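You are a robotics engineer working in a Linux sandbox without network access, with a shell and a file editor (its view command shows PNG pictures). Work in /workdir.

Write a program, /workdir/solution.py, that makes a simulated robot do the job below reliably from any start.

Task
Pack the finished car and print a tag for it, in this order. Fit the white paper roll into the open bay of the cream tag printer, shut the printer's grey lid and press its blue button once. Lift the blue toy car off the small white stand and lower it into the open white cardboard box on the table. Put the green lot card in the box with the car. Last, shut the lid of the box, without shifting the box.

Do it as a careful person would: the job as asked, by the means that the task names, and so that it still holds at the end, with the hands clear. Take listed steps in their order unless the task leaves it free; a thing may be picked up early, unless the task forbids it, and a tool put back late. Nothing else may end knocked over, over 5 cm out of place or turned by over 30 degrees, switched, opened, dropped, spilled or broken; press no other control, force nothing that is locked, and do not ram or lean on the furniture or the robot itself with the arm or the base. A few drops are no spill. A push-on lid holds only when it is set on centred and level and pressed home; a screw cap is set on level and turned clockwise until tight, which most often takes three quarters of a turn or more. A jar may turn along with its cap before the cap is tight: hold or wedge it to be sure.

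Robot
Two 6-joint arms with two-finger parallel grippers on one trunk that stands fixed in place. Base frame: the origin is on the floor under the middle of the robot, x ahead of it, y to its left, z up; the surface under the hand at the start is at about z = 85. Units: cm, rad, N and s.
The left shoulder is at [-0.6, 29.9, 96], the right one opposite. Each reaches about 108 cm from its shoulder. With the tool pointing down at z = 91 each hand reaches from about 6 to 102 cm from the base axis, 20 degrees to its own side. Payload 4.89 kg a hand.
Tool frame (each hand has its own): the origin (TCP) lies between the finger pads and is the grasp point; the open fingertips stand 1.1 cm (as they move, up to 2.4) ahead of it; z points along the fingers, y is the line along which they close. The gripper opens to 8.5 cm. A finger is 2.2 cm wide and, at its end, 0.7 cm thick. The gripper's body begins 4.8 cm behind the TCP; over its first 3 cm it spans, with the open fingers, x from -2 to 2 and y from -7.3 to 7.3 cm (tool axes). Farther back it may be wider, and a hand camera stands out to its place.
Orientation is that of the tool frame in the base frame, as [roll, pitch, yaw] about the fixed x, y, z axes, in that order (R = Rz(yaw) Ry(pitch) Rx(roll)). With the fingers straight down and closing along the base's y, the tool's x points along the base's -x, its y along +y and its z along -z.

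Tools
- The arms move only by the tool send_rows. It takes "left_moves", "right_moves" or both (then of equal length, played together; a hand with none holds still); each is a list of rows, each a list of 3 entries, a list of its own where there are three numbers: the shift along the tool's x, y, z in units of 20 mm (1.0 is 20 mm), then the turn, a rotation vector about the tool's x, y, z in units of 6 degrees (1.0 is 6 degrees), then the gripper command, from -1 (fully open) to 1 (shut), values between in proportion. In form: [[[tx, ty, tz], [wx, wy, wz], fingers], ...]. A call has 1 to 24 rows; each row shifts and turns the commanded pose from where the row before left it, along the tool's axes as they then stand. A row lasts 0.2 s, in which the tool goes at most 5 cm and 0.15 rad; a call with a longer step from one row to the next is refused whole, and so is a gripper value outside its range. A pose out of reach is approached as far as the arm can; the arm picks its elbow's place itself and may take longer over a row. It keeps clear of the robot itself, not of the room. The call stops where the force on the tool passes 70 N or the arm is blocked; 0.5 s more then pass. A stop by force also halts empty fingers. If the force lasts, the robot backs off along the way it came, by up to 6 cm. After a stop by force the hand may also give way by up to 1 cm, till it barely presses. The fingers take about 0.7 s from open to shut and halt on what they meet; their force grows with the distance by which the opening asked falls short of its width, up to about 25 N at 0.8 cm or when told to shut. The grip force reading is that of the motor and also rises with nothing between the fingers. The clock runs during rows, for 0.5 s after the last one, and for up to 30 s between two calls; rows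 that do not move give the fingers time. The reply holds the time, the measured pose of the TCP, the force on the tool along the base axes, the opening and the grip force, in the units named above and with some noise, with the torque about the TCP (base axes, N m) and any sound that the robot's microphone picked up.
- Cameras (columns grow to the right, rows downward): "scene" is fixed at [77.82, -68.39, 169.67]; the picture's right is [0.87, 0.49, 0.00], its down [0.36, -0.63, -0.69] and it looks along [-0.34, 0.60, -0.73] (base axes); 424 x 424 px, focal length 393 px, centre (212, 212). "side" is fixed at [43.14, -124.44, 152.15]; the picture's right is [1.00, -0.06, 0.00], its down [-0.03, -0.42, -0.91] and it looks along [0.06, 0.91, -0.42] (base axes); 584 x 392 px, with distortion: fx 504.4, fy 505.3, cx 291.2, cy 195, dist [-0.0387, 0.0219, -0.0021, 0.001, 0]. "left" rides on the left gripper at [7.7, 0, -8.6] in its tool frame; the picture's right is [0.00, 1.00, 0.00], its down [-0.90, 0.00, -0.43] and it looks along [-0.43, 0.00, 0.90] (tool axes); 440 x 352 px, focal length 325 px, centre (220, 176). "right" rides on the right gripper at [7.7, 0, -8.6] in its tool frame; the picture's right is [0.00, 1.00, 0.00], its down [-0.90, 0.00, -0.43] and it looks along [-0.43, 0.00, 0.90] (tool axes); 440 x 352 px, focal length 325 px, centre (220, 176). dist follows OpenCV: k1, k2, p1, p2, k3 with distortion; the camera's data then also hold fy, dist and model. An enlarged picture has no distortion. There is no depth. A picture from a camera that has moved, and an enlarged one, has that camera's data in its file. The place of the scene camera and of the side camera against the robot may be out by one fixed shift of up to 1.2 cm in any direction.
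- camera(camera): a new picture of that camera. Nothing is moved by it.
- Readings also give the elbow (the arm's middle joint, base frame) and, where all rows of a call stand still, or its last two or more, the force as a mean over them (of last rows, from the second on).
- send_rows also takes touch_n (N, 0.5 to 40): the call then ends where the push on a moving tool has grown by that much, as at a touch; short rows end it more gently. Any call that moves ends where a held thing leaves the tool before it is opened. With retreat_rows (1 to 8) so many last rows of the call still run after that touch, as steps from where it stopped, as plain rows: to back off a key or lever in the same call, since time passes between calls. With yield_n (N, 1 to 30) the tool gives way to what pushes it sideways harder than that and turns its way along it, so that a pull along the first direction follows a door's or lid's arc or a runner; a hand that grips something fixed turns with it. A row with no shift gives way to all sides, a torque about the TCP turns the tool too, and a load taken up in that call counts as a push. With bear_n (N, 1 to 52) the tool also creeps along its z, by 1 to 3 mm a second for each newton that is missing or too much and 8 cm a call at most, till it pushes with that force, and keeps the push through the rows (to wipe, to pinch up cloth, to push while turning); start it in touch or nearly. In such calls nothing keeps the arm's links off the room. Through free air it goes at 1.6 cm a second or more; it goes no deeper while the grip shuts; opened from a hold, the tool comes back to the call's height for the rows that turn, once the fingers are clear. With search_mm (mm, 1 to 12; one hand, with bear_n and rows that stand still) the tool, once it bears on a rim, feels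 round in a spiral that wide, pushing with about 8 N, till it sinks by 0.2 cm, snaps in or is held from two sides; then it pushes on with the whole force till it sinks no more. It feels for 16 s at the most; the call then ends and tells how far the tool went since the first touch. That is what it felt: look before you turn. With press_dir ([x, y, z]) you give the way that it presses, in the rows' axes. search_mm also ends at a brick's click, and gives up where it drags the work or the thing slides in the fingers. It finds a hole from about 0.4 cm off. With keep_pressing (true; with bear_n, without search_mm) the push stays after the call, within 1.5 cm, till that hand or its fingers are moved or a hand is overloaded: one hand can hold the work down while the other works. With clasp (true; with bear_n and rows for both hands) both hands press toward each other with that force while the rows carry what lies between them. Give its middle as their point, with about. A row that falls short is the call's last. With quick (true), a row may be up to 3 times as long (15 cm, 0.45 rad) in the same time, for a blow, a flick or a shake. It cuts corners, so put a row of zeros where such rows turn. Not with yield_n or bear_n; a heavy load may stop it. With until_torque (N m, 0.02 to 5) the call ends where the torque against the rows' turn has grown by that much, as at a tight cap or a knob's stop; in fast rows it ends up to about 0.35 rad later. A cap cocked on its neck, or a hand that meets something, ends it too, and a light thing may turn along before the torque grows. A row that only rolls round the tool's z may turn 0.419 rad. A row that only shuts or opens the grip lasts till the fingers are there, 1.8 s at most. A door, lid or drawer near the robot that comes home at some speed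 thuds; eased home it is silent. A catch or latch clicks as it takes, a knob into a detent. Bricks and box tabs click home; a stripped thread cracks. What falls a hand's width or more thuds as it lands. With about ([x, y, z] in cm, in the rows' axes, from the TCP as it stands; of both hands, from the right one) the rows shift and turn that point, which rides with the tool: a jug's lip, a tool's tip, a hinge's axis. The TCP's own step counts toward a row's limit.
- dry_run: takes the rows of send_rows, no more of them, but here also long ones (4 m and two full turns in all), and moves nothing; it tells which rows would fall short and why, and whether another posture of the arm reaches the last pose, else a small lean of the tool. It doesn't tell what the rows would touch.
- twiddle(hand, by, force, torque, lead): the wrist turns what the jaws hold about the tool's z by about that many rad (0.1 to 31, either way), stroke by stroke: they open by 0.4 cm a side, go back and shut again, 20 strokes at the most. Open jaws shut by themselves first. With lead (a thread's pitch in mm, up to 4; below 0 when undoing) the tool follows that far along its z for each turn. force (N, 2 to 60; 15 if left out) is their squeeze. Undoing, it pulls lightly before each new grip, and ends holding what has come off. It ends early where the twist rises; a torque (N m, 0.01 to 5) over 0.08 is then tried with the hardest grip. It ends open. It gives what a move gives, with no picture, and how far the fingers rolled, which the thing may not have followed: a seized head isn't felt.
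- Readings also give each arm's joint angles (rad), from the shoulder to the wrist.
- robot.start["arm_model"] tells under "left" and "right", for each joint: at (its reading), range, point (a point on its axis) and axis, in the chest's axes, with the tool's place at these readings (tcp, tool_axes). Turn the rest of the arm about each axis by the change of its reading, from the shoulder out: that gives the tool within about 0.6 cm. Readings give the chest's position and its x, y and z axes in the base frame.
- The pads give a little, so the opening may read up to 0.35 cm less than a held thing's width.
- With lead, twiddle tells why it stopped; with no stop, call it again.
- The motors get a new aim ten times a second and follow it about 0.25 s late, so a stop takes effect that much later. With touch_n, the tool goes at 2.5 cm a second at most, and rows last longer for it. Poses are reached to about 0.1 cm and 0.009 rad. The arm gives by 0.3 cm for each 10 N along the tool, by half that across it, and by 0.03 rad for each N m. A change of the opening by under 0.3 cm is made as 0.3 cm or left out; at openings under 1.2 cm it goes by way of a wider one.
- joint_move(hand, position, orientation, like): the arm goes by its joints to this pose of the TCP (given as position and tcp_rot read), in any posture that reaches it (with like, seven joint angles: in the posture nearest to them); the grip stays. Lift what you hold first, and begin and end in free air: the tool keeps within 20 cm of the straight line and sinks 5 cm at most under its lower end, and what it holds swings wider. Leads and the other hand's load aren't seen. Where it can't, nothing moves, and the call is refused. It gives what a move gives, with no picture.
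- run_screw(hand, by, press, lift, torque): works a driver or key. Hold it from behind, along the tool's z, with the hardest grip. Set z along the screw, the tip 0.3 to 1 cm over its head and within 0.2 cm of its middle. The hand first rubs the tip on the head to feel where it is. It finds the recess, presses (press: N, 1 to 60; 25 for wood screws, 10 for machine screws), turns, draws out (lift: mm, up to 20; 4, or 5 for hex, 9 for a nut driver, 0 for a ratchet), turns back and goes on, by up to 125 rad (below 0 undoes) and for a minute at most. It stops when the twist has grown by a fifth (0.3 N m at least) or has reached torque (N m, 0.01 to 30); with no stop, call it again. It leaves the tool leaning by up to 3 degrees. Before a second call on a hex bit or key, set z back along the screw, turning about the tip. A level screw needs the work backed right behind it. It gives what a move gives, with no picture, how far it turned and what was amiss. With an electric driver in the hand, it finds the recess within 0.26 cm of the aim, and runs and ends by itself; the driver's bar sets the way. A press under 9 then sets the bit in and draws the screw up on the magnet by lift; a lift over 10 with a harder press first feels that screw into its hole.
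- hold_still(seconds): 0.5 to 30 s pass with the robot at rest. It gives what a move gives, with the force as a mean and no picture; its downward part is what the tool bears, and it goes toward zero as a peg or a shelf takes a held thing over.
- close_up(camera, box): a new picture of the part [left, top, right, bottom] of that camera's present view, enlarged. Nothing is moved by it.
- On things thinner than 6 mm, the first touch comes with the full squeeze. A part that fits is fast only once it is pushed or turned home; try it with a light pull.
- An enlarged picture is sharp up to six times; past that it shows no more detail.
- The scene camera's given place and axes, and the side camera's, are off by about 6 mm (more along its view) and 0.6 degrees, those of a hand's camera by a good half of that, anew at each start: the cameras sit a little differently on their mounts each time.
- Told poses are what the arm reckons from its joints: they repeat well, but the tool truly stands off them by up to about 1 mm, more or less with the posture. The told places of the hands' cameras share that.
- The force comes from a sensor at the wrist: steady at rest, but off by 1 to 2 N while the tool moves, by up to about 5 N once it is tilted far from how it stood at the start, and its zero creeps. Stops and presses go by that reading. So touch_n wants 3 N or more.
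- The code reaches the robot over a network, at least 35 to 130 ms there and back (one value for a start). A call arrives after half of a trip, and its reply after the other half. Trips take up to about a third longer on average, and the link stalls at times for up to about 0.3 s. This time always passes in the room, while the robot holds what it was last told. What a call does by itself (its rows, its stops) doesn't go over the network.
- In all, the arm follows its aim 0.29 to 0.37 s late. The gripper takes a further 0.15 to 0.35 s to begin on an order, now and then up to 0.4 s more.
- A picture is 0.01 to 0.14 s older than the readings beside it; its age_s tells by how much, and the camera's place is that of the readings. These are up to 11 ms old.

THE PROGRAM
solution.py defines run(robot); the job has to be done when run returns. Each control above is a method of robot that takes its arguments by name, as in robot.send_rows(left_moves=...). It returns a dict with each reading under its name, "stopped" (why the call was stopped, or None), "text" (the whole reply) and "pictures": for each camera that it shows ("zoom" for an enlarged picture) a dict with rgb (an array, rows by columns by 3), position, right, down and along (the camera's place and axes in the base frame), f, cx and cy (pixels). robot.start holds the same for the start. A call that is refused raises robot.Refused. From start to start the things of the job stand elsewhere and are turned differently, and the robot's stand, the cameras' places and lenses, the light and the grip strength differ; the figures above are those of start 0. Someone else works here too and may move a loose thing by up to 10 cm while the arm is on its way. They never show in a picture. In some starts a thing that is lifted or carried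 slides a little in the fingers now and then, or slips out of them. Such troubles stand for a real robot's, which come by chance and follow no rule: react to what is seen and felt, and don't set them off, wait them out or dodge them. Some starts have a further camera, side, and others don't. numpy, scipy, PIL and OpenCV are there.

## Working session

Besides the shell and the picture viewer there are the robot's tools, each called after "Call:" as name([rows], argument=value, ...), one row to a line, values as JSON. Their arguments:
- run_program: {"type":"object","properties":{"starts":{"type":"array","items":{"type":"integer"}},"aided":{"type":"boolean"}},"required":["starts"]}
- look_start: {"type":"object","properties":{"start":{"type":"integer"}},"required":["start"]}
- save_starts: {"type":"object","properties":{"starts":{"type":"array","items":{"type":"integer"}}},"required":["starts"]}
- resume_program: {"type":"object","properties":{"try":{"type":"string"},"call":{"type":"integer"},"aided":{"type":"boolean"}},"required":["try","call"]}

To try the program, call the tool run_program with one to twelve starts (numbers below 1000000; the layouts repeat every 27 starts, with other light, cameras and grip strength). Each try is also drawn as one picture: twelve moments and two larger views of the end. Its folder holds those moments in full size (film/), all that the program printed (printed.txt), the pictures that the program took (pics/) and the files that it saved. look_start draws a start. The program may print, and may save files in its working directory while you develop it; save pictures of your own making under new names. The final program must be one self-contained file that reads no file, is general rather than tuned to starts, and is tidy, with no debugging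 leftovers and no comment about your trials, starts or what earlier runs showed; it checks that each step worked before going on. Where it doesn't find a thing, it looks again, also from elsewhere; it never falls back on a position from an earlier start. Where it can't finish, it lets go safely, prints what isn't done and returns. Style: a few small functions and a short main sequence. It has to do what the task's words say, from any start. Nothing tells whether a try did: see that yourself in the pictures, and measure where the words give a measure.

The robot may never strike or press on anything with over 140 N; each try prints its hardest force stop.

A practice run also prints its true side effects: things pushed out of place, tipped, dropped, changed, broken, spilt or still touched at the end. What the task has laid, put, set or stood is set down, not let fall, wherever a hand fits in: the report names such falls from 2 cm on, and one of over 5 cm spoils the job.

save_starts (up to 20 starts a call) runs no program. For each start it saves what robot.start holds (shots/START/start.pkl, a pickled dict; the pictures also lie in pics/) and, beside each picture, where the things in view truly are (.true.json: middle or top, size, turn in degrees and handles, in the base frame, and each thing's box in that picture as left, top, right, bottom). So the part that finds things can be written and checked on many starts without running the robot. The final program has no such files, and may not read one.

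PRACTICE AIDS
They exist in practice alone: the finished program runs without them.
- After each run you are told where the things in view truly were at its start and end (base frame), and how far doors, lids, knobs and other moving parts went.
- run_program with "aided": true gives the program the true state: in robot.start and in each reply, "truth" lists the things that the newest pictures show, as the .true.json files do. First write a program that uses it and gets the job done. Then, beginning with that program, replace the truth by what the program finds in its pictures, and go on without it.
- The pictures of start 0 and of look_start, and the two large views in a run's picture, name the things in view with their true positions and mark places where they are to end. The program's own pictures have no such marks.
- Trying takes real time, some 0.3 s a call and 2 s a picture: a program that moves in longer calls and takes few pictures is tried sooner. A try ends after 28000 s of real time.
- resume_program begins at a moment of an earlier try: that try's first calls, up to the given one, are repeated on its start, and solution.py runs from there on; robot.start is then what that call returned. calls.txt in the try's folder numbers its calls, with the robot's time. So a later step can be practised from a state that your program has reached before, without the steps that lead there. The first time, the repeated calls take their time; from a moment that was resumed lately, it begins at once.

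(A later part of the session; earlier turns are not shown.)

```bash
cd /workdir && ls && ls src dev runs | head -100 && wc -l src/*.py && cat src/a_geom.py src/b_vision.py
```

```text
__pycache__
data
dev
pics
runs
shots
solution.py
src
start0
view
dev:
__pycache__
base.py
build.sh
layouts.py
lg.sh
mont.py
pics.py
pp.py
summ.py
t1.py
t2.py
t3.py
tail.py
viz.py
vload.py

runs:
003_start0
004_start0
005_start0
006_start0
007_start0
008_start0
009_start0
010_start1
010_start10
010_start13
010_start19
010_start2
010_start20
010_start24
010_start25
010_start4
010_start5
010_start6
010_start9
011_start0
012_start0
013_start0
014_start1
014_start2
014_start3
014_start4
014_start5
014_start6
015_start10
015_start11
015_start2
015_start5
015_start6
015_start7
015_start8
015_start9

src:
a_geom.py
b_vision.py
c_things.py
d_hand.py
e_steps.py
   45 src/a_geom.py
  151 src/b_vision.py
   82 src/c_things.py
  112 src/d_hand.py
  289 src/e_steps.py
  679 total
from collections import namedtuple

import cv2
import numpy as np
from scipy.spatial.transform import Rotation, Slerp

# Poses are 4x4 matrices in the base frame; lengths are in cm and angles in degrees.


def shift(x=0.0, y=0.0, z=0.0):
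    pose = np.eye(4)
    pose[:3, 3] = x, y, z
    return pose


def turn(axis, degrees):
    pose = np.eye(4)
    pose[:3, :3] = Rotation.from_euler(axis, degrees, degrees=True).as_matrix()
    return pose


def apply(pose, points):
    return np.asarray(points) @ pose[:3, :3].T + pose[:3, 3]


def heading(pose):
    return np.degrees(np.arctan2(pose[1, 0], pose[0, 0]))


def apart(a, b):
    return np.linalg.norm(a[:3, 3] - b[:3, 3])


def raised(pose, height):
    return shift(z=max(0, height - pose[2, 3])) @ pose


def grid(xs, ys, zs):
    return np.stack(np.meshgrid(xs, ys, zs), -1).reshape(-1, 3).astype(float)


inv = np.linalg.inv
DOWN = turn("y", 180)
MOUNT = shift(7.7, 0, -8.6) @ turn("y", -25.5) @ turn("z", 90)
TABLE = 85.0


def line(*corners, step=0.7):
    """Points along a polyline, each with its direction."""
    pieces = []
    for a, b in zip(np.array(corners[:-1], float), np.array(corners[1:], float)):
        count = max(2, round(np.linalg.norm(b - a) / step))
        pieces += [(a + (b - a) * (k + 0.5) / count, b - a) for k in range(count)]
    return np.array(pieces)


def rectangle(x0, x1, y0, y1, z, step=0.7, corner=0.0):
    """The four sides of a level rectangle, less its rounded corners."""
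    return np.concatenate([line((x0 + corner, y, z), (x1 - corner, y, z), step=step) for y in (y0, y1)]
                          + [line((x, y0 + corner, z), (x, y1 - corner, z), step=step) for x in (x0, x1)])


def circle(x, y, z, radius, count=24):
    angles = np.arange(count) * 2 * np.pi / count
    return np.array([((x + radius * c, y + radius * s, z), (-s, c, 0)) for c, s in zip(np.cos(angles), np.sin(angles))])


def placed(pose, outline):
    return np.stack([apply(pose, outline[:, 0]), outline[:, 1] @ pose[:3, :3].T], 1)


class View:
    """A picture with its camera's pose, its white-balanced colours and its edges."""

    def __init__(self, picture, pose):
        self.pose, self.f = pose, picture["f"]
        self.centre = np.array([picture["cx"], picture["cy"]]) - 0.5
        rgb = cv2.GaussianBlur(picture["rgb"].astype(np.float32), (0, 0), 0.9)
        level = rgb.min(2)
        white = np.median(rgb[level >= np.percentile(level, 75)], 0)
        self.rgb = rgb / white
        v, u = np.indices(level.shape)
        self.hidden = (v > 225) & (abs(u - self.centre[0]) > 100)
        self.fields = {0: self.trace_edges()}

    def trace_edges(self):
        """Thin edges, each as a vector at twice the angle of its direction."""
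        soft = np.sqrt(self.rgb)
        dx, dy = cv2.Sobel(soft, -1, 1, 0) / 8, cv2.Sobel(soft, -1, 0, 1) / 8
        field = np.dstack([(dy * dy - dx * dx).sum(2), -2 * (dx * dy).sum(2)])
        power = np.linalg.norm(field, axis=2) + 1e-12
        strength = np.sqrt(power)
        across = 0.5 * np.arctan2(-field[..., 1], -field[..., 0])
        v, u = np.indices(strength.shape, np.float32)
        sides = [cv2.remap(strength, u + s * np.cos(across), v + s * np.sin(across), cv2.INTER_LINEAR) for s in (1, -1)]
        grain = np.percentile(strength, 30)
        weight = np.clip((strength - 2 * grain - 0.002) / 0.012, 0, 1) * (strength >= np.maximum(*sides))
        return field * (weight / power)[..., None].astype(np.float32)

    def edges(self, blur):
        if blur not in self.fields:
            self.fields[blur] = cv2.GaussianBlur(self.fields[0], (0, 0), blur) * (2.5 * blur)
            self.fields[blur][self.hidden] = np.nan
        return self.fields[blur]

    def pixels(self, points):
        local = apply(inv(self.pose), points)
        return local[..., :2] / np.maximum(local[..., 2:], 1e-3) * self.f + self.centre

    def hide(self, pose, blocks):
        """Leaves out what blocks at that pose cover in the picture."""
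        cover = np.zeros(self.hidden.shape, np.uint8)
        for block in blocks:
            corners = apply(pose, grid(*block.T))
            if apply(inv(self.pose), corners)[:, 2].min() > 1:
                cv2.fillConvexPoly(cover, cv2.convexHull(self.pixels(corners).astype(np.int32)), 1)
        self.hidden |= cover > 0

    def shows(self, colour, points):
        """For each point: 1 where the picture has that colour, 0 where it hasn't, nan outside the picture."""
        u, v = np.moveaxis(np.round(self.pixels(points)).astype(int), -1, 0)
        inside = (u >= 0) & (v >= 0) & (u < self.rgb.shape[1]) & (v < self.rgb.shape[0])
        mask = np.where(self.hidden, np.nan, colour(*np.moveaxis(self.rgb, -1, 0)))
        return np.where(inside, mask[v * inside, u * inside], np.nan)

    def agreement(self, outline, poses, slack):
        """For each pose and outline point: 1 on a like edge, about 0 elsewhere, nan outside the picture."""
        local = (inv(self.pose) @ poses).astype(np.float32)
        points = local[:, :3, :3] @ outline[:, 0].T.astype(np.float32) + local[:, :3, 3:]
        along = local[:, :3, :3] @ outline[:, 1].T.astype(np.float32)
        depth = np.maximum(points[:, 2], 1e-3)
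        x, y = points[:, 0] / depth, points[:, 1] / depth
        dx, dy = along[:, 0] - x * along[:, 2], along[:, 1] - y * along[:, 2]
        blur = 2 ** int(np.clip(np.round(np.log2(slack * self.f / np.median(depth) + 1e-6)), 0, 4))
        u, v = x * np.float32(self.f) + np.float32(self.centre[0]), y * np.float32(self.f) + np.float32(self.centre[1])
        edge = cv2.remap(self.edges(blur), u, v, cv2.INTER_LINEAR, borderValue=(np.nan, np.nan))
        return np.clip((edge[..., 0] * (dx * dx - dy * dy) + edge[..., 1] * 2 * dx * dy) / (dx * dx + dy * dy + 1e-9), -0.2, 1)


def support(outline, poses, views, slack=0.0):
    """How much of the outline lies on edges, from 0 to 1, for each pose."""
    scores = []
    for start in range(0, len(poses), 4000):
        hits = np.hstack([view.agreement(outline, poses[start:start + 4000], slack) for view in views])
        seen = np.maximum(np.isfinite(hits).sum(1), 0.8 * len(outline))
        scores.append(np.nansum(hits, 1) / seen)
    return np.concatenate(scores)


def nudged(pose, steps):
    """The pose after each step of x, y, z and three turns in its own axes."""
    moves = np.tile(np.eye(4), (len(steps), 1, 1))
    moves[:, :3, :3] = Rotation.from_rotvec(steps[:, 3:], degrees=True).as_matrix()
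    moves[:, :3, 3] = steps[:, :3]
    return pose @ moves


def fit(outline, pose, spread, views):
    """Slides an outline onto the pictures' edges; gives its pose and its support."""
    random = np.random.default_rng(0)
    lever = np.radians(np.linalg.norm(outline[:, 0] - outline[:, 0].mean(0), axis=1).mean())
    mean, spread = np.zeros(6), np.array(spread, float)
    cover = np.diag(spread ** 2)
    slack = 0.5 * max(spread[:3].max(), spread[3:].max() * lever)
    for _ in range(16):
        steps = random.multivariate_normal(mean, cover, 250, method="eigh")
        best = steps[np.argsort(-support(outline, nudged(pose, steps), views, slack))[:30]]
        cover = 0.35 * cover + 0.65 * (best - mean).T @ (best - mean) / len(best)
        mean, slack = best.mean(0), slack * 0.72
    pose = nudged(pose, mean[None])
    return pose[0], support(outline, pose, views)[0]


def mirrored(outline):
    """The outline together with its mirror image in y."""
    return np.concatenate([outline, outline * (1, -1, 1)])


OPEN_PADS = mirrored(np.concatenate([
    line((-1.06, 4.25, -1.6), (-1.06, 4.25, 0.5), step=0.2),
    line((-0.6, 4.25, 1.08), (0.6, 4.25, 1.08), step=0.12),
    line((1.0, 4.3, 0.89), (1.0, 4.87, 0.89), step=0.06),
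    line((1.1, 4.92, -2.63), (1.1, 4.92, 0.5), step=0.2),
    line((1.1, 4.4, -2.63), (1.1, 4.4, 0.5), step=0.3),
    line((1.1, 4.4, -2.63), (1.1, 4.92, -2.63), step=0.07)]))


def mount_error(pictures):
    """How a hand's camera truly sits on its mount, from where it sees its own open pads."""
    views = [View(picture, np.eye(4)) for picture in pictures]
    for view in views:
        view.hidden[:] = False
    pads = placed(inv(MOUNT), OPEN_PADS)
    tries = [fit(pads, shift(z=depth), (0.3, 0.3, 0.4, 0, 0, 0.3), views) for depth in (-0.8, 0, 0.8)]
    error, quality = max(tries, key=lambda found: found[1])
    return inv(error) if quality > 0.4 else np.eye(4)
```

```bash
cd /workdir && cat src/c_things.py src/d_hand.py
```

```text
def blue(r, g, b):
    return (b > 1.5 * r + 0.03) & (b > 1.1 * g)


def yellow(r, g, b):
    return (g > 1.4 * b + 0.05) & (r > g) & (r < 1.5 * g)


def orange(r, g, b):
    return (r > 1.5 * g + 0.05) & (g > 1.1 * b)


def green(r, g, b):
    return (g > 1.07 * r) & (g > 1.05 * b) & (r > 0.3) & (r > 0.7 * g)


def cardboard(r, g, b):
    return (g > 0.2) & (g < 0.88) & (b > 0.84 * r) & (b < 1.01 * r) & (abs(g - r) < 0.06 * r)


def dark(r, g, b):
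    return (r < 0.45) & (g < 0.45) & (b < 0.45)


BOX_BODY = np.concatenate([rectangle(-9.75, 9.75, -11.2, 0, -0.1), rectangle(-9.6, 9.6, -11.05, -0.15, -8.5, step=2.0)])
BOX_LID = np.concatenate([line((-9.75, 0, 0), (-9.75, -11.15, 0), (9.75, -11.15, 0), (9.75, 0, 0), step=1.0),
                          line((-9, -11, -1.9), (9, -11, -1.9), step=1.0)])

# A shape's origin and patch have its colour, and the origin lies at one of its heights.
# It looks the same after a turn by its period. The box's origin is on its hinge and the printer's on its button.
Shape = namedtuple("Shape", "name outline colour patch heights period step spread least")
ROLL = Shape("roll", np.concatenate([circle(0, 0, 0, 2.9, 36), circle(0, 0, 0, 0.95, 16)]),
             dark, grid(0, 0, 0), (91.0,), 0, 0.5, (0.4, 0.4, 0.1, 0, 0, 0), 0.45)
PRINTER = Shape("printer", np.concatenate([
    circle(0, 0, 0, 0.97, 16), circle(4.05, -1.1, -0.5, 0.5, 8), circle(4.05, 8.0, -0.5, 0.5, 8),
    rectangle(-0.85, 0.95, 2.45, 8.0, -0.5, step=0.5), line((9, -0.15, -0.5), (2.75, -0.15, -0.5), (2.75, 7.05, -0.5), (9, 7.05, -0.5)),
    line((12, -1.95, -0.5), (-2.4, -1.95, -0.5), (-2.4, 8.85, -0.5), (12, 8.85, -0.5), step=1.0)]),
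    blue, grid(0, 0, 0), (93.9,), 360, 0.5, (0.4, 0.4, 0.1, 0, 0, 3), 0.3)
CAR = Shape("car", np.concatenate([
    rectangle(-2.42, 2.42, -2.88, 2.88, 0, step=0.25, corner=1.0), circle(0.6, 0, 0.3, 0.45, 8),
    rectangle(-9.9, 6.3, -4.05, 4.05, -3.0, step=0.5, corner=2.0)]),
    yellow, grid((-1.5, 0, 1.5), (-1.8, 1.8), 0), (94.2, 91.4), 360, 0.7, (0.5, 0.5, 0.3, 0, 0, 4), 0.35)
CARD = Shape("card", rectangle(-6.35, 6.35, -3.8, 3.8, 0, step=0.5),
             green, grid((-5, -2, 2, 5), (-2.6, 0, 2.6), 0), (85.1, 87.3, 89.5, 91.7, 93.9), 180, 1.0, (0.7, 0.7, 1.0, 3, 5, 4), 0.35)
BOX = Shape("box", np.concatenate([BOX_BODY, placed(turn("x", -100), BOX_LID)]),
            cardboard, np.vstack([grid((-8, -3, 3, 8), (-9.7, -1.5), -1), grid((-8, 8), -5.6, -1), grid((-8, 0, 8), 0.8, 4)]),
            (93.7,), 360, 1.5, (0.8, 0.8, 0, 0, 0, 4), 0.3)
DRIVER = Shape("screwdriver", circle(0, 0, 0, 1.7, 24), orange, grid(0, 0, 0), (105.0,), 0, 0.5, (0.4, 0.4, 0, 0, 0, 0), 0.2)


def share(colour, points, views):
    """Of the points along the last axis but one, the share that the pictures show in that colour."""
    votes = np.concatenate([view.shows(colour, points) for view in views], -1)
    return np.nansum(votes, -1) / np.maximum(np.isfinite(votes).sum(-1), 0.7 * points.shape[-2])


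def tint(shape, poses, views):
    return share(shape.colour, shape.patch @ poses[:, :3, :3].transpose(0, 2, 1) + poses[:, None, :3, 3], views)


def find(shape, views, near=(62, 0), within=75):
    """The pose at which the pictures show the shape best, with its support; None if they don't show it."""
    span = np.arange(-within, within, shape.step)
    spots = grid(near[0] + span, near[1] + span, shape.heights)
    spots = spots[(np.hypot(*(spots[:, :2] - near[:2]).T) < within) & (share(shape.colour, spots[:, None], views) > 0.4)]
    poses = np.array([turn("z", yaw) for yaw in range(0, max(shape.period, 1), 9)], np.float32)[None].repeat(len(spots), 0)
    poses[..., :3, 3] = spots[:, None]
    poses = poses.reshape(-1, 4, 4)
    tints = tint(shape, poses, views)
    poses, tints = poses[tints > 0.4], tints[tints > 0.4]
    if not len(poses):
        return None, 0
    scores = tints ** 2 * support(shape.outline[::2], poses, views, 0.5 * shape.step)
    found = []
    for _ in range(6):
        start = poses[np.argmax(scores)].astype(float)
        pose, quality = fit(shape.outline, start, shape.spread, views)
        found.append((pose, quality * min(1, 0.2 + tint(shape, pose[None], views)[0])))
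        scores[(np.linalg.norm(poses[:, :3, 3] - start[:3, 3], axis=1) < 2) & (poses[:, :3, 0] @ start[:3, 0] > 0.95)] = -1
    return max(found, key=lambda result: result[1])


class Mishap(Exception):
    """A step went wrong in a way that a new try may put right."""


OPEN = 8.5


def aimed(point, distance, bearing=0, pitch=0):
    """The tool's pose at which its camera looks at a point, pitched from straight down toward a bearing."""
    camera = shift(*point) @ turn("z", bearing) @ turn("y", -pitch) @ DOWN @ shift(z=-distance) @ turn("z", 90)
    return camera @ inv(MOUNT)


def solids(opening):
    """The gripper as blocks in its own frame: fingers, links, body, wrist, camera and plug."""
    fingers, links = opening / 2 + 1.3, 6.1 + 0.14 * opening
    return np.array([[(-1.1, -fingers, -3), (1.1, fingers, 2.4 - 0.018 * opening ** 2)], [(-2, -links, -8.5), (2, links, -2.6)],
                     [(-3.8, -3.8, -15), (3.8, 3.8, -8)], [(-6, -6, -30), (6, 6, -15)],
                     [(3, -4, -12), (9.8, 4, -7.5)], [(-6.4, -2.5, -14), (-3, 2.5, -9)]])


class Hand:
    """One arm with its gripper and its camera."""

    def __init__(self, robot, side):
        self.robot, self.side, self.sign = robot, side, 1 if side == "left" else -1
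        self.opening, self.load, self.correction, self.other = OPEN, None, np.eye(4), None
        self.note(robot.start)

    def note(self, reply):
        self.reply, self.width = reply, reply[self.side + "_gripper_width"]
        self.pose = shift(*reply[self.side + "_position"])
        self.pose[:3, :3] = Rotation.from_euler("xyz", reply[self.side + "_tcp_rot"]).as_matrix()

    def blocks(self):
        return solids(self.width) if self.load is None else np.concatenate([solids(self.width), [self.load]])

    def split(self, pose):
        """The tool's lean, and its yaw as the wrist has to take it: within half a turn of the arm's direction."""
        arm = np.degrees(np.arctan2(pose[1, 3] - 42 * self.sign, pose[0, 3] - 6))
        rotation = Rotation.from_matrix((pose @ DOWN)[:3, :3])
        yaw = (2 * np.degrees(np.arctan2(*rotation.as_quat()[2:])) - arm + 180) % 360 - 180 + arm
        return rotation * Rotation.from_euler("z", -yaw, degrees=True), yaw

    def path(self, goals, pace):
        """Poses on straight lines through the goals, eased at each and at most pace cm apart."""
        poses = []
        for start, goal in zip([self.pose, *goals], goals):
            (lean0, yaw0), (lean1, yaw1) = self.split(start), self.split(goal)
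            angle = abs(yaw1 - yaw0) + np.degrees((lean0.inv() * lean1).magnitude())
            count = int(np.ceil(1.5 * max(apart(start, goal) / pace, angle / 8, 0.1)))
            leans = Slerp([0, 1], Rotation.concatenate([lean0, lean1]))
            for t in np.arange(1, count + 1) / count:
                s = min(t * t * (3 - 2 * t), 1)
                pose = shift(*start[:3, 3] + s * (goal - start)[:3, 3])
                pose[:3, :3] = leans(s).as_matrix()
                poses.append(pose @ turn("z", yaw0 + s * (yaw1 - yaw0)) @ DOWN)
        return poses

    def rows(self, poses):
        steps = inv(np.array([self.pose, *poses[:-1]])) @ np.array(poses)
        turns = Rotation.from_matrix(steps[:, :3, :3]).as_rotvec(degrees=True) / 6
        return [[(step[:3, 3] / 2).tolist(), spin.tolist(), 1 - 2 * self.opening / OPEN] for step, spin in zip(steps, turns)]

    def follow(self, poses, **options):
        """Moves through the poses; tells why it was stopped, if it was."""
        rows = self.rows(poses)
        for first in range(0, len(rows), 24):
            self.note(self.robot.send_rows(**{self.side + "_moves": rows[first:first + 24]}, **options))
            if self.reply["stopped"]:
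                return self.reply["stopped"]

    def move(self, *goals, pace=4.5, **options):
        stopped = self.follow(self.path(goals, pace) + [goals[-1]], **options)
        if stopped or apart(self.pose, goals[-1]) > 0.6:
            raise Mishap(f"the {self.side} hand didn't get through: {stopped or 'out of reach'}")

    def touch(self, goal, force):
        """Creeps toward the goal; tells whether it met something."""
        return bool(self.follow(self.path([goal], 0.5), touch_n=force))

    def travel(self, goal, pace=4.5):
        """Rises till hand and load clear everything on the table, crosses over and comes down to the goal."""
        level = 109.5 + self.blocks()[:, 1, 2].max()
        self.move(raised(self.pose, level), raised(goal, level), goal, pace=pace)

    def reaches(self, goals):
        poses = self.path(goals, 30)
        poses = poses[:0:-(len(poses) // 24 + 1)][::-1] or poses
        reply = self.robot.dry_run(**{self.side + "_moves": self.rows(poses)})
        return "every row is in reach" in reply["text"]

    def grip(self, opening):
        self.opening = opening
        self.follow([self.pose])

    def see(self):
        picture = self.robot.camera(camera=self.side)["pictures"][self.side]
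        pose = shift(*picture["position"])
        pose[:3, :3] = Rotation.from_matrix(np.transpose([picture[axis] for axis in ("right", "down", "along")])).as_matrix()
        view = View(picture, pose @ self.correction)
        view.hide(self.other.pose, self.other.blocks())
        return view

    def look(self, point, distance, bearing=0, pitch=0):
        self.travel(aimed(point, distance, bearing, pitch))
        return self.see()

    def park(self):
        self.travel(shift(42, 52 * self.sign, 122) @ DOWN)
```

```bash
cd /workdir && cat src/e_steps.py dev/tail.py dev/build.sh dev/lg.sh
```

```text
def clearance(poses, blocks, points):
    """The least distance between the points and the blocks carried through the poses; negative inside one."""
    least = np.inf
    for pose in poses:
        local = apply(inv(pose), points)[:, None]
        beyond = np.maximum(blocks[:, 0] - local, local - blocks[:, 1])
        least = min(least, (np.linalg.norm(np.maximum(beyond, 0), axis=2) + np.minimum(beyond.max(2), 0)).min())
    return least


def along_tool(pose, distance):
    return [pose @ shift(z=-back) for back in np.arange(0, distance + 0.1, 2.0)]


def span(a, b):
    return np.linspace(a, b, int(abs(b - a) / 1.2) + 2)


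class Bench:
    """The two hands and what they know of the things on the table."""

    def __init__(self, robot):
        self.left, self.right = Hand(robot, "left"), Hand(robot, "right")
        self.left.other, self.right.other = self.right, self.left
        self.places, self.lid = {}, 100.0
        for hand in self.left, self.right:
            hand.correction = mount_error([robot.start["pictures"][hand.side], robot.camera(camera=hand.side)["pictures"][hand.side]])

    def survey(self):
        views = [hand.look((x, y * hand.sign, TABLE), 56, 0, pitch) for hand in (self.left, self.right) for x, y, pitch in ((48, 16, 5), (72, 28, 12))]
        for shape in ROLL, PRINTER, CAR, CARD, BOX, DRIVER:
            pose, quality = find(shape, views)
            log(shape, pose, quality)
            self.places[shape.name] = pose

    def check(self, shape, views, slack=0.0):
        """Finds a thing anew near its last place; tells how far it has moved."""
        before = self.places[shape.name]
        if shape is BOX:
            shape = BOX._replace(outline=np.concatenate([BOX_BODY, placed(turn("x", -self.lid), BOX_LID)]))
        pose, quality = fit(shape.outline, before, np.multiply(shape.spread, 0.7), views)
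        elsewhere, better = find(shape, views, before[:2, 3], 13)
        if better > quality + 0.1:
            print("  instead of", quality)
            pose, quality = elsewhere, better
        log(shape, pose, quality)
        if quality < shape.least:
            raise Mishap(f"the {shape.name} is no longer in sight")
        if apart(before, pose) < slack:
            return 0
        if shape.name == "box":
            angles = np.arange(50, 153, 1.0)
            self.lid = angles[np.argmax(support(BOX_LID, np.array([pose @ turn("x", -angle) for angle in angles]), views))]
            print("lid", self.lid)
        self.places[shape.name] = pose
        return apart(before, pose)

    def obstacles(self, but=None):
        walls = np.vstack([grid(span(-9.8, 9.8), (0, -11.2), span(-8, 0)), grid((-9.8, 9.8), span(-11.2, 0), span(-8, 0))])
        lid = np.vstack([grid(span(-9.8, 9.8), span(-11.2, 0), 0), grid(span(-9, 9), -11.1, (-1, -2))])
        clouds = {"box": np.vstack([walls, apply(turn("x", -self.lid), lid)]),
                  "screwdriver": grid((-2, 2), (-2, 2), span(-18, 1.5)),
                  "card": grid(span(-6.4, 6.4), span(-3.8, 3.8), 0),
                  "car": np.vstack([grid(span(-10, 6.4), span(-4.2, 4.2), -2), grid(span(-2.5, 2.5), span(-3, 3), 0.5)])}
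        return np.vstack([apply(self.places[name], cloud) for name, cloud in clouds.items() if name in self.places and name != but])


def roomiest(options, room, enough=2.5):
    """The first of the options that has room enough, else the one with the most."""
    rooms = [min(room(option), enough) for option in options]
    print("room", np.round(max(rooms), 2), np.argmax(rooms))
    if max(rooms) < 0.2:
        raise Mishap("there is no room for the hand")
    return options[int(np.argmax(rooms))]


def pick_from_above(bench, hand, shape, grips, width):
    """Comes down on a thing in stages, looking at it anew at each, and takes it by the roomiest grip."""
    for _ in range(3):
        points = bench.obstacles(but=shape.name)
        grip = roomiest(grips, lambda grip: clearance(along_tool(bench.places[shape.name] @ grip, 20), solids(OPEN), points))
        hand.travel(bench.places[shape.name] @ grip @ shift(z=-20))
        if bench.check(shape, [hand.see()]) > 1.5:
            continue
        hand.move(bench.places[shape.name] @ grip @ shift(z=-5))
        if bench.check(shape, [hand.see()]) > 1.5:
            continue
        hand.move(bench.places[shape.name] @ grip, pace=0.5, touch_n=6)
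        hand.grip(0)
        if abs(hand.width - width) > 0.4:
            raise Mishap(f"the fingers missed the {shape.name}")
        return grip
    raise Mishap(f"the {shape.name} doesn't stay put")


def load_roll(bench):
    left, right = bench.left, bench.right
    right.park()
    yaws = sorted(range(-90, 100, 15), key=lambda yaw: abs(yaw - 45))
    pick_from_above(bench, left, ROLL, [turn("z", yaw) @ DOWN @ shift(z=0.25) for yaw in yaws], 5.7)
    left.load = (-2.9, -2.9, 0), (2.9, 2.9, 5.8)
    points = bench.obstacles()
    giving, taking = turn("x", -45) @ turn("z", 90) @ DOWN @ shift(z=-2.75), turn("x", 45) @ DOWN @ shift(z=-4)
    middle = roomiest([shift(x, y, z) for z in (98, 103, 108, 113) for y in (-28, -34, -22) for x in (48, 42, 54)],
                      lambda middle: min(clearance([shift(z=up) @ middle @ pose @ shift(z=-back) for up in (0, 5, 10) for back in (0, 8)], solids(OPEN), points) for pose in (giving, taking)), 4)
    left.travel(middle @ giving, pace=3.5)
    top, quality = fit(ROLL.outline, left.pose @ shift(z=-0.25) @ DOWN, (0.5, 0.5, 0.7, 4, 4, 0), [left.see()])
    print("in hand", quality, (inv(left.pose) @ top)[:3, 2:].T)
    centre = apply(top, (0, 0, 0)) + 3 * left.pose[:3, 2]
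    right.travel(shift(*centre) @ taking @ shift(z=-8))
    right.see()
    right.move(shift(*centre) @ taking, pace=0.5, touch_n=6)
    right.grip(0)
    if abs(right.width - 6) > 0.3:
        raise Mishap("the right hand missed the roll")
    left.grip(OPEN)
    left.load, right.load = None, ((-2.9, -3, 1), (2.9, 3, 6.9))
    left.move(left.pose @ shift(z=-8))
    left.park()
    right.travel(over_bay(bench, -3, 15, 20), pace=3.5)
    bench.check(PRINTER, [right.see()])
    right.move(over_bay(bench, -1.2, 9, 12), over_bay(bench, -0.3, 3.5, 4), pace=2)
    right.touch(over_bay(bench, -0.3, -3, 4), 4)
    print("rim", (inv(over_bay(bench, -0.3, -2, 4)) @ right.pose)[:3, 3])
    right.move(right.pose @ shift(z=-0.1))
    right.grip(6.8)
    right.load = None
    right.move(over_bay(bench, -0.5, 3, 6), over_bay(bench, -2, 13, 15))
    right.grip(OPEN)
    right.see()


def over_bay(bench, x, z, lean):
    """The hand's pose that holds the roll's middle x beyond the middle of the bay and z above its rim."""
    return bench.places["printer"] @ shift(6.9 + x, 3.45, z - 0.65) @ turn("y", -lean) @ DOWN @ shift(z=-4)


def lid_route(hinge, length, opening, tool):
    """Poses at which the shut fingers stay behind a lid's free edge as it swings shut."""
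    route = []
    for angle in np.linspace(opening, 0, int(opening / 4) + 2):
        edge = apply(hinge @ turn("x", -angle), (0, -length, 0.1))
        contact = edge + 1.8 * (hinge @ turn("x", -min(angle, 90)))[:3, 1]
        side = np.sign(tool[:3, 0] @ hinge[:3, 1])
        route.append(shift(*contact) @ tool @ shift(1.1 * side, 0, -2.4))
    return route


def shut_printer(bench):
    hand, printer = bench.right, bench.places["printer"]
    hinge = printer @ shift(12.3, 3.45, 0.2) @ turn("z", -90)
    route = lid_route(hinge, 10.1, 92, turn("z", heading(printer)) @ turn("y", -25) @ DOWN)
    hand.grip(0)
    hand.travel(route[0] @ shift(z=-6))
    hand.move(route[0], pace=0.5, touch_n=6)
    print(hand.follow(route[1:-2]))
    hand.touch(shift(z=-1) @ route[-1], 5)
    print("lid", (inv(route[-1]) @ hand.pose)[:3, 3])
    hand.move(hand.pose @ shift(z=-5))
    hand.grip(OPEN)
    hand.move(printer @ shift(0, 3.45, 16) @ DOWN)
    bench.check(PRINTER, [hand.see()])


def print_tag(bench):
    hand, button = bench.right, bench.places["printer"] @ DOWN @ shift(z=-2.4)
    hand.grip(0)
    hand.move(button @ shift(z=-2))
    hand.touch(button @ shift(z=0.8), 6)
    print("button", (inv(button) @ hand.pose)[:3, 3])
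    hand.move(button @ shift(z=-4))
    hand.grip(OPEN)
    hand.move(bench.places["printer"] @ shift(-2, 3.45, 16) @ DOWN)
    hand.see()


def watch(hand, point, bearings, distance=42, pitch=50):
    """Looks at a point from the hand's own side of the table, as nearly along one of the bearings as it can."""
    choices = np.arange(60, 151, 15) * -hand.sign
    bearing = max(choices, key=lambda choice: np.cos(np.radians(choice - np.array(bearings))).max())
    return hand.look(point, distance, bearing, pitch)


def watch_box(bench, hand):
    box = bench.places["box"]
    return bench.check(BOX, [watch(hand, apply(box, (0, -4, 1)), heading(box) + np.array([35, 145]))], 1.3)


def look_into_box(bench, hand):
    hand.travel(over_box(bench, hand, -6, 17, 0, easier_facing(bench, hand)) @ shift(x=4))
    return bench.check(BOX, [hand.see()])


def over_box(bench, hand, y, z, lean, facing, x=0.0):
    return bench.places["box"] @ shift(x, y, z) @ turn("x", lean) @ turn("z", facing) @ DOWN


def easier_facing(bench, hand):
    """Of the two ways for the hand to lie along the box, the one that twists the wrist less."""
    box = bench.places["box"]
    arm = np.degrees(np.arctan2(box[1, 3] - 42 * hand.sign, box[0, 3] - 6))
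    return 0 if np.cos(np.radians(heading(box) - arm)) > 0 else 180


def pack_car(bench):
    left, right = bench.left, bench.right
    right.park()
    look_into_box(bench, left)
    pick_from_above(bench, left, CAR, [shift(-0.6, 0, 0.5) @ turn("z", yaw) @ DOWN for yaw in (0, 180)], 5.65)
    del bench.places["car"]
    left.load = (-7.1, -4.2, 0), (9.6, 4.2, 6.7)
    left.move(raised(left.pose, 116), pace=2.5)
    left.see()
    facing = easier_facing(bench, left)
    x = 1.25 if facing == 0 else -1.25
    left.travel(over_box(bench, left, -7, 21, 0, facing, x), pace=3.5)
    watch_box(bench, right)
    left.see()
    left.move(over_box(bench, left, -8, 21, 10, facing, x), over_box(bench, left, -7.2, 8.5, 10, facing, x), pace=2)
    bench.check(BOX, [right.see()], 1.3)
    left.move(over_box(bench, left, -7, 7, 10, facing, x), over_box(bench, left, -7, 2, 10, facing, x), over_box(bench, left, -6.6, 0, 3, facing, x), pace=0.5, touch_n=5)
    left.touch(over_box(bench, left, -6.6, -2.6, 3, facing, x), 3)
    print("floor", (inv(bench.places["box"]) @ left.pose)[:3, 3])
    left.grip(6.8)
    left.load = None
    left.move(over_box(bench, left, -6.8, 2, 5, facing, x), over_box(bench, left, -8.5, 3, 10, facing, x), over_box(bench, left, -10, 16, 0, facing, x), pace=2)
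    left.grip(OPEN)
    right.park()
    look_into_box(bench, left)


def pack_card(bench):
    left, right = bench.left, bench.right
    left.park()
    middle = bench.places["card"][:3, 3]
    bench.check(CARD, [right.look(middle, 33, 60, 30), right.look(middle, 33, 0, 5)])
    card = bench.places.pop("card")
    card = card if card[0, 1] > 0 else card @ turn("z", 180)
    grasp = card @ shift(0, 2.5, 1.3) @ turn("x", -72) @ DOWN @ shift(z=-2.4)
    right.grip(4)
    right.travel(grasp @ shift(z=-6))
    log(CARD, *fit(CARD.outline, card, np.multiply(CARD.spread, 0.7), [right.see()]))
    right.move(grasp, pace=0.5, touch_n=6)
    right.grip(0)
    right.move(shift(z=10) @ right.pose, pace=2)
    facing = easier_facing(bench, right)
    right.move(raised(right.pose, 118), pace=3)
    right.travel(over_box(bench, right, -8, 24, 0, facing), pace=3.5)
    expected = right.pose @ shift(z=4.9) @ turn("x", 90)
    view = watch(left, expected[:3, 3], heading(bench.places["box"]) + np.array([90, 270]), 36, 62)
    card, quality = fit(CARD.outline, expected, (1, 1, 0.2, 2, 1, 6), [view])
    print("card in hand", quality, (inv(expected) @ card)[:3, 3], heading(inv(expected) @ card))
    watch_box(bench, left)
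    slot = lambda y, z, lean: over_box(bench, right, y, z, lean, facing) @ shift(z=-8.7)
    right.move(slot(-7, 14, 24), slot(-3, 2, 24), pace=2)
    bench.check(BOX, [left.see()], 1.3)
    right.move(slot(-0.9, -2.5, 24), slot(-0.7, -4.5, 24), slot(-0.6, -7.2, 19), pace=0.5, touch_n=4)
    right.grip(1.2)
    right.move(slot(-1.8, -4, 22), slot(-9, 8, 24), pace=2)
    right.grip(OPEN)
    right.park()
    look_into_box(bench, left)


def shut_box(bench):
    hand, box = bench.left, bench.places["box"]
    points = bench.obstacles(but="box")
    first = easier_facing(bench, hand)
    routes = [lid_route(box, 11.15, bench.lid + 10, turn("z", heading(box) + facing + 90) @ DOWN) for facing in (first, first + 180)]
    route = roomiest(routes, lambda route: clearance(route[::3], solids(0), points))
    hand.grip(0)
    hand.travel(route[0] @ shift(z=-5))
    hand.move(route[0], pace=0.5, touch_n=4)
    print(hand.follow(route[1:-3]))
    hand.touch(shift(z=-0.6) @ route[-1], 4)
    print("lid", (inv(route[-1]) @ hand.pose)[:3, 3])
    hand.move(hand.pose @ shift(z=-6))
    hand.grip(OPEN)
    bench.check(BOX, [hand.look(apply(box, (0, -5, 0)), 36, 0, 25)])


def run(robot):
    bench = Bench(robot)
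    bench.survey()
    for step in load_roll, shut_printer, print_tag, pack_car, pack_card, shut_box:
        print("==", step.__name__)
        step(bench)


# ---- development logging (not part of the final program) ----
import pickle as _pickle, traceback as _traceback, builtins as _builtins
np.set_printoptions(precision=2, suppress=True, linewidth=170)
_TRUTH, _PICS, _STATE = {}, [], {"calls": 0, "t": 0}


_LOG = open("log.txt", "w")


def print(*args):
    _builtins.print(*args, file=_LOG, flush=True)


def _true_pose(name):
    T = _TRUTH
    tp = lambda t, z=None, dy=0: shift(*t["centre"][:2], t["centre"][2] if z is None else z) @ turn("z", t.get("yaw", 0) + dy)
    try:
        if name == "roll": return shift(*T["tag roll"]["centre"]) @ shift(z=3)
        if name == "printer": return shift(*T["print button"]["centre"][:2], 93.9)
        if name == "car": return tp(T["toy car"], None, 90) @ shift(1.87, 0, 2.7)
        if name == "card": return tp(T["lot card"])
        if name == "box": return tp(T["toy box"], 93.7) @ shift(0, 5.6, 0)
        if name == "screwdriver": return shift(*T["cordless screwdriver"]["centre"][:2], 105)
    except KeyError:
        return None


def log(shape, pose, quality):
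    P = _true_pose(shape.name)
    if pose is None: return print(f"  [{_STATE['calls']}] {shape.name}: none")
    e = "" if P is None else f"err {(inv(P) @ pose)[:3, 3]} {(heading(inv(P) @ pose) + shape.period / 2) % max(shape.period, 1e-6) - shape.period / 2:.1f}"
    print(f"  [{_STATE['calls']}] {shape.name} q {quality:.2f} at {pose[:3, 3]} {heading(pose):.0f} {e}")


class _Spy:
    def __init__(self, robot):
        self.robot, self.start, self.Refused, self.shown = robot, robot.start, robot.Refused, {}
        self.take(robot.start, "start")

    def take(self, reply, what):
        truth = reply.get("truth") or []
        for t in truth if isinstance(truth, list) else truth["things"]:
            _TRUTH[t["name"]] = t
            if t["name"] in ("car roof", "parts tray"): continue
            key = [*t.get("centre", t.get("top")), t.get("tilt", 0) / 10, t.get("now", 0) / 4 if "lid" in t["name"] else 0]
            old = self.shown.setdefault(t["name"], key)
            if max(abs(a - b) for a, b in zip(key, old)) > 0.35 and not any(w in t["name"] for w in ("wheel", "screw ", " screw", "cord")) and not (t["name"] in ("tag roll", "toy car", "lot card") and t["centre"][2] > 96):
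                self.shown[t["name"]] = key
                print(f"  [{_STATE['calls']}] t={reply.get('t')} TRUTH {t['name']} {key[:3]} yaw {t.get('yaw')} tilt {t.get('tilt')} now {t.get('now')}")
        heard = [l for l in reply.get("text", "").split("\n") if l.startswith("heard")]
        if reply.get("stopped") or heard:
            print(f"  [{_STATE['calls']}] t={reply.get('t')} {what} stopped={(reply.get('stopped') or '').replace('the force on the tool changed by as much as was asked', 'TOUCH').split('; the commanded')[0][:170]} {heard} w={reply.get('left_gripper_width')},{reply.get('right_gripper_width')}")
        for name, pic in (reply.get("pictures") or {}).items():
            _PICS.append(dict(call=_STATE["calls"], hand=name, pic=pic, truth=dict(_TRUTH), reply={k: v for k, v in reply.items() if k not in ("pictures", "truth", "text")}))
        return reply

    def __getattr__(self, name):
        def call(**args):
            _STATE["calls"] += 1
            return self.take(getattr(self.robot, name)(**args), name)
        return call


_run = run


def run(robot):
    try:
        _run(_Spy(robot))
    except Exception:
        print(_traceback.format_exc()[-900:]); _builtins.print('EXC', _STATE['calls'], _traceback.format_exc().strip().split('\n')[-1][:160])
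    _pickle.dump(_PICS, open("pics.pkl", "wb"))
#!/bin/bash
# usage: build.sh [final]
cd /workdir
if [ "$1" = final ]; then cat src/*.py > solution.py; else cat src/*.py dev/tail.py > solution.py; fi
python3 -m py_compile solution.py && wc -l solution.py
#!/bin/bash
# usage: lg.sh RUN [pattern]  - brief log of each start
for d in /workdir/runs/$1_start*; do echo "### $(basename $d)"; grep -v "^ *\(File\|~\|\^\|_run\|step\|raise\|Traceback\)" $d/log.txt | grep -E "${2:-.}" | cut -c1-190; done
```

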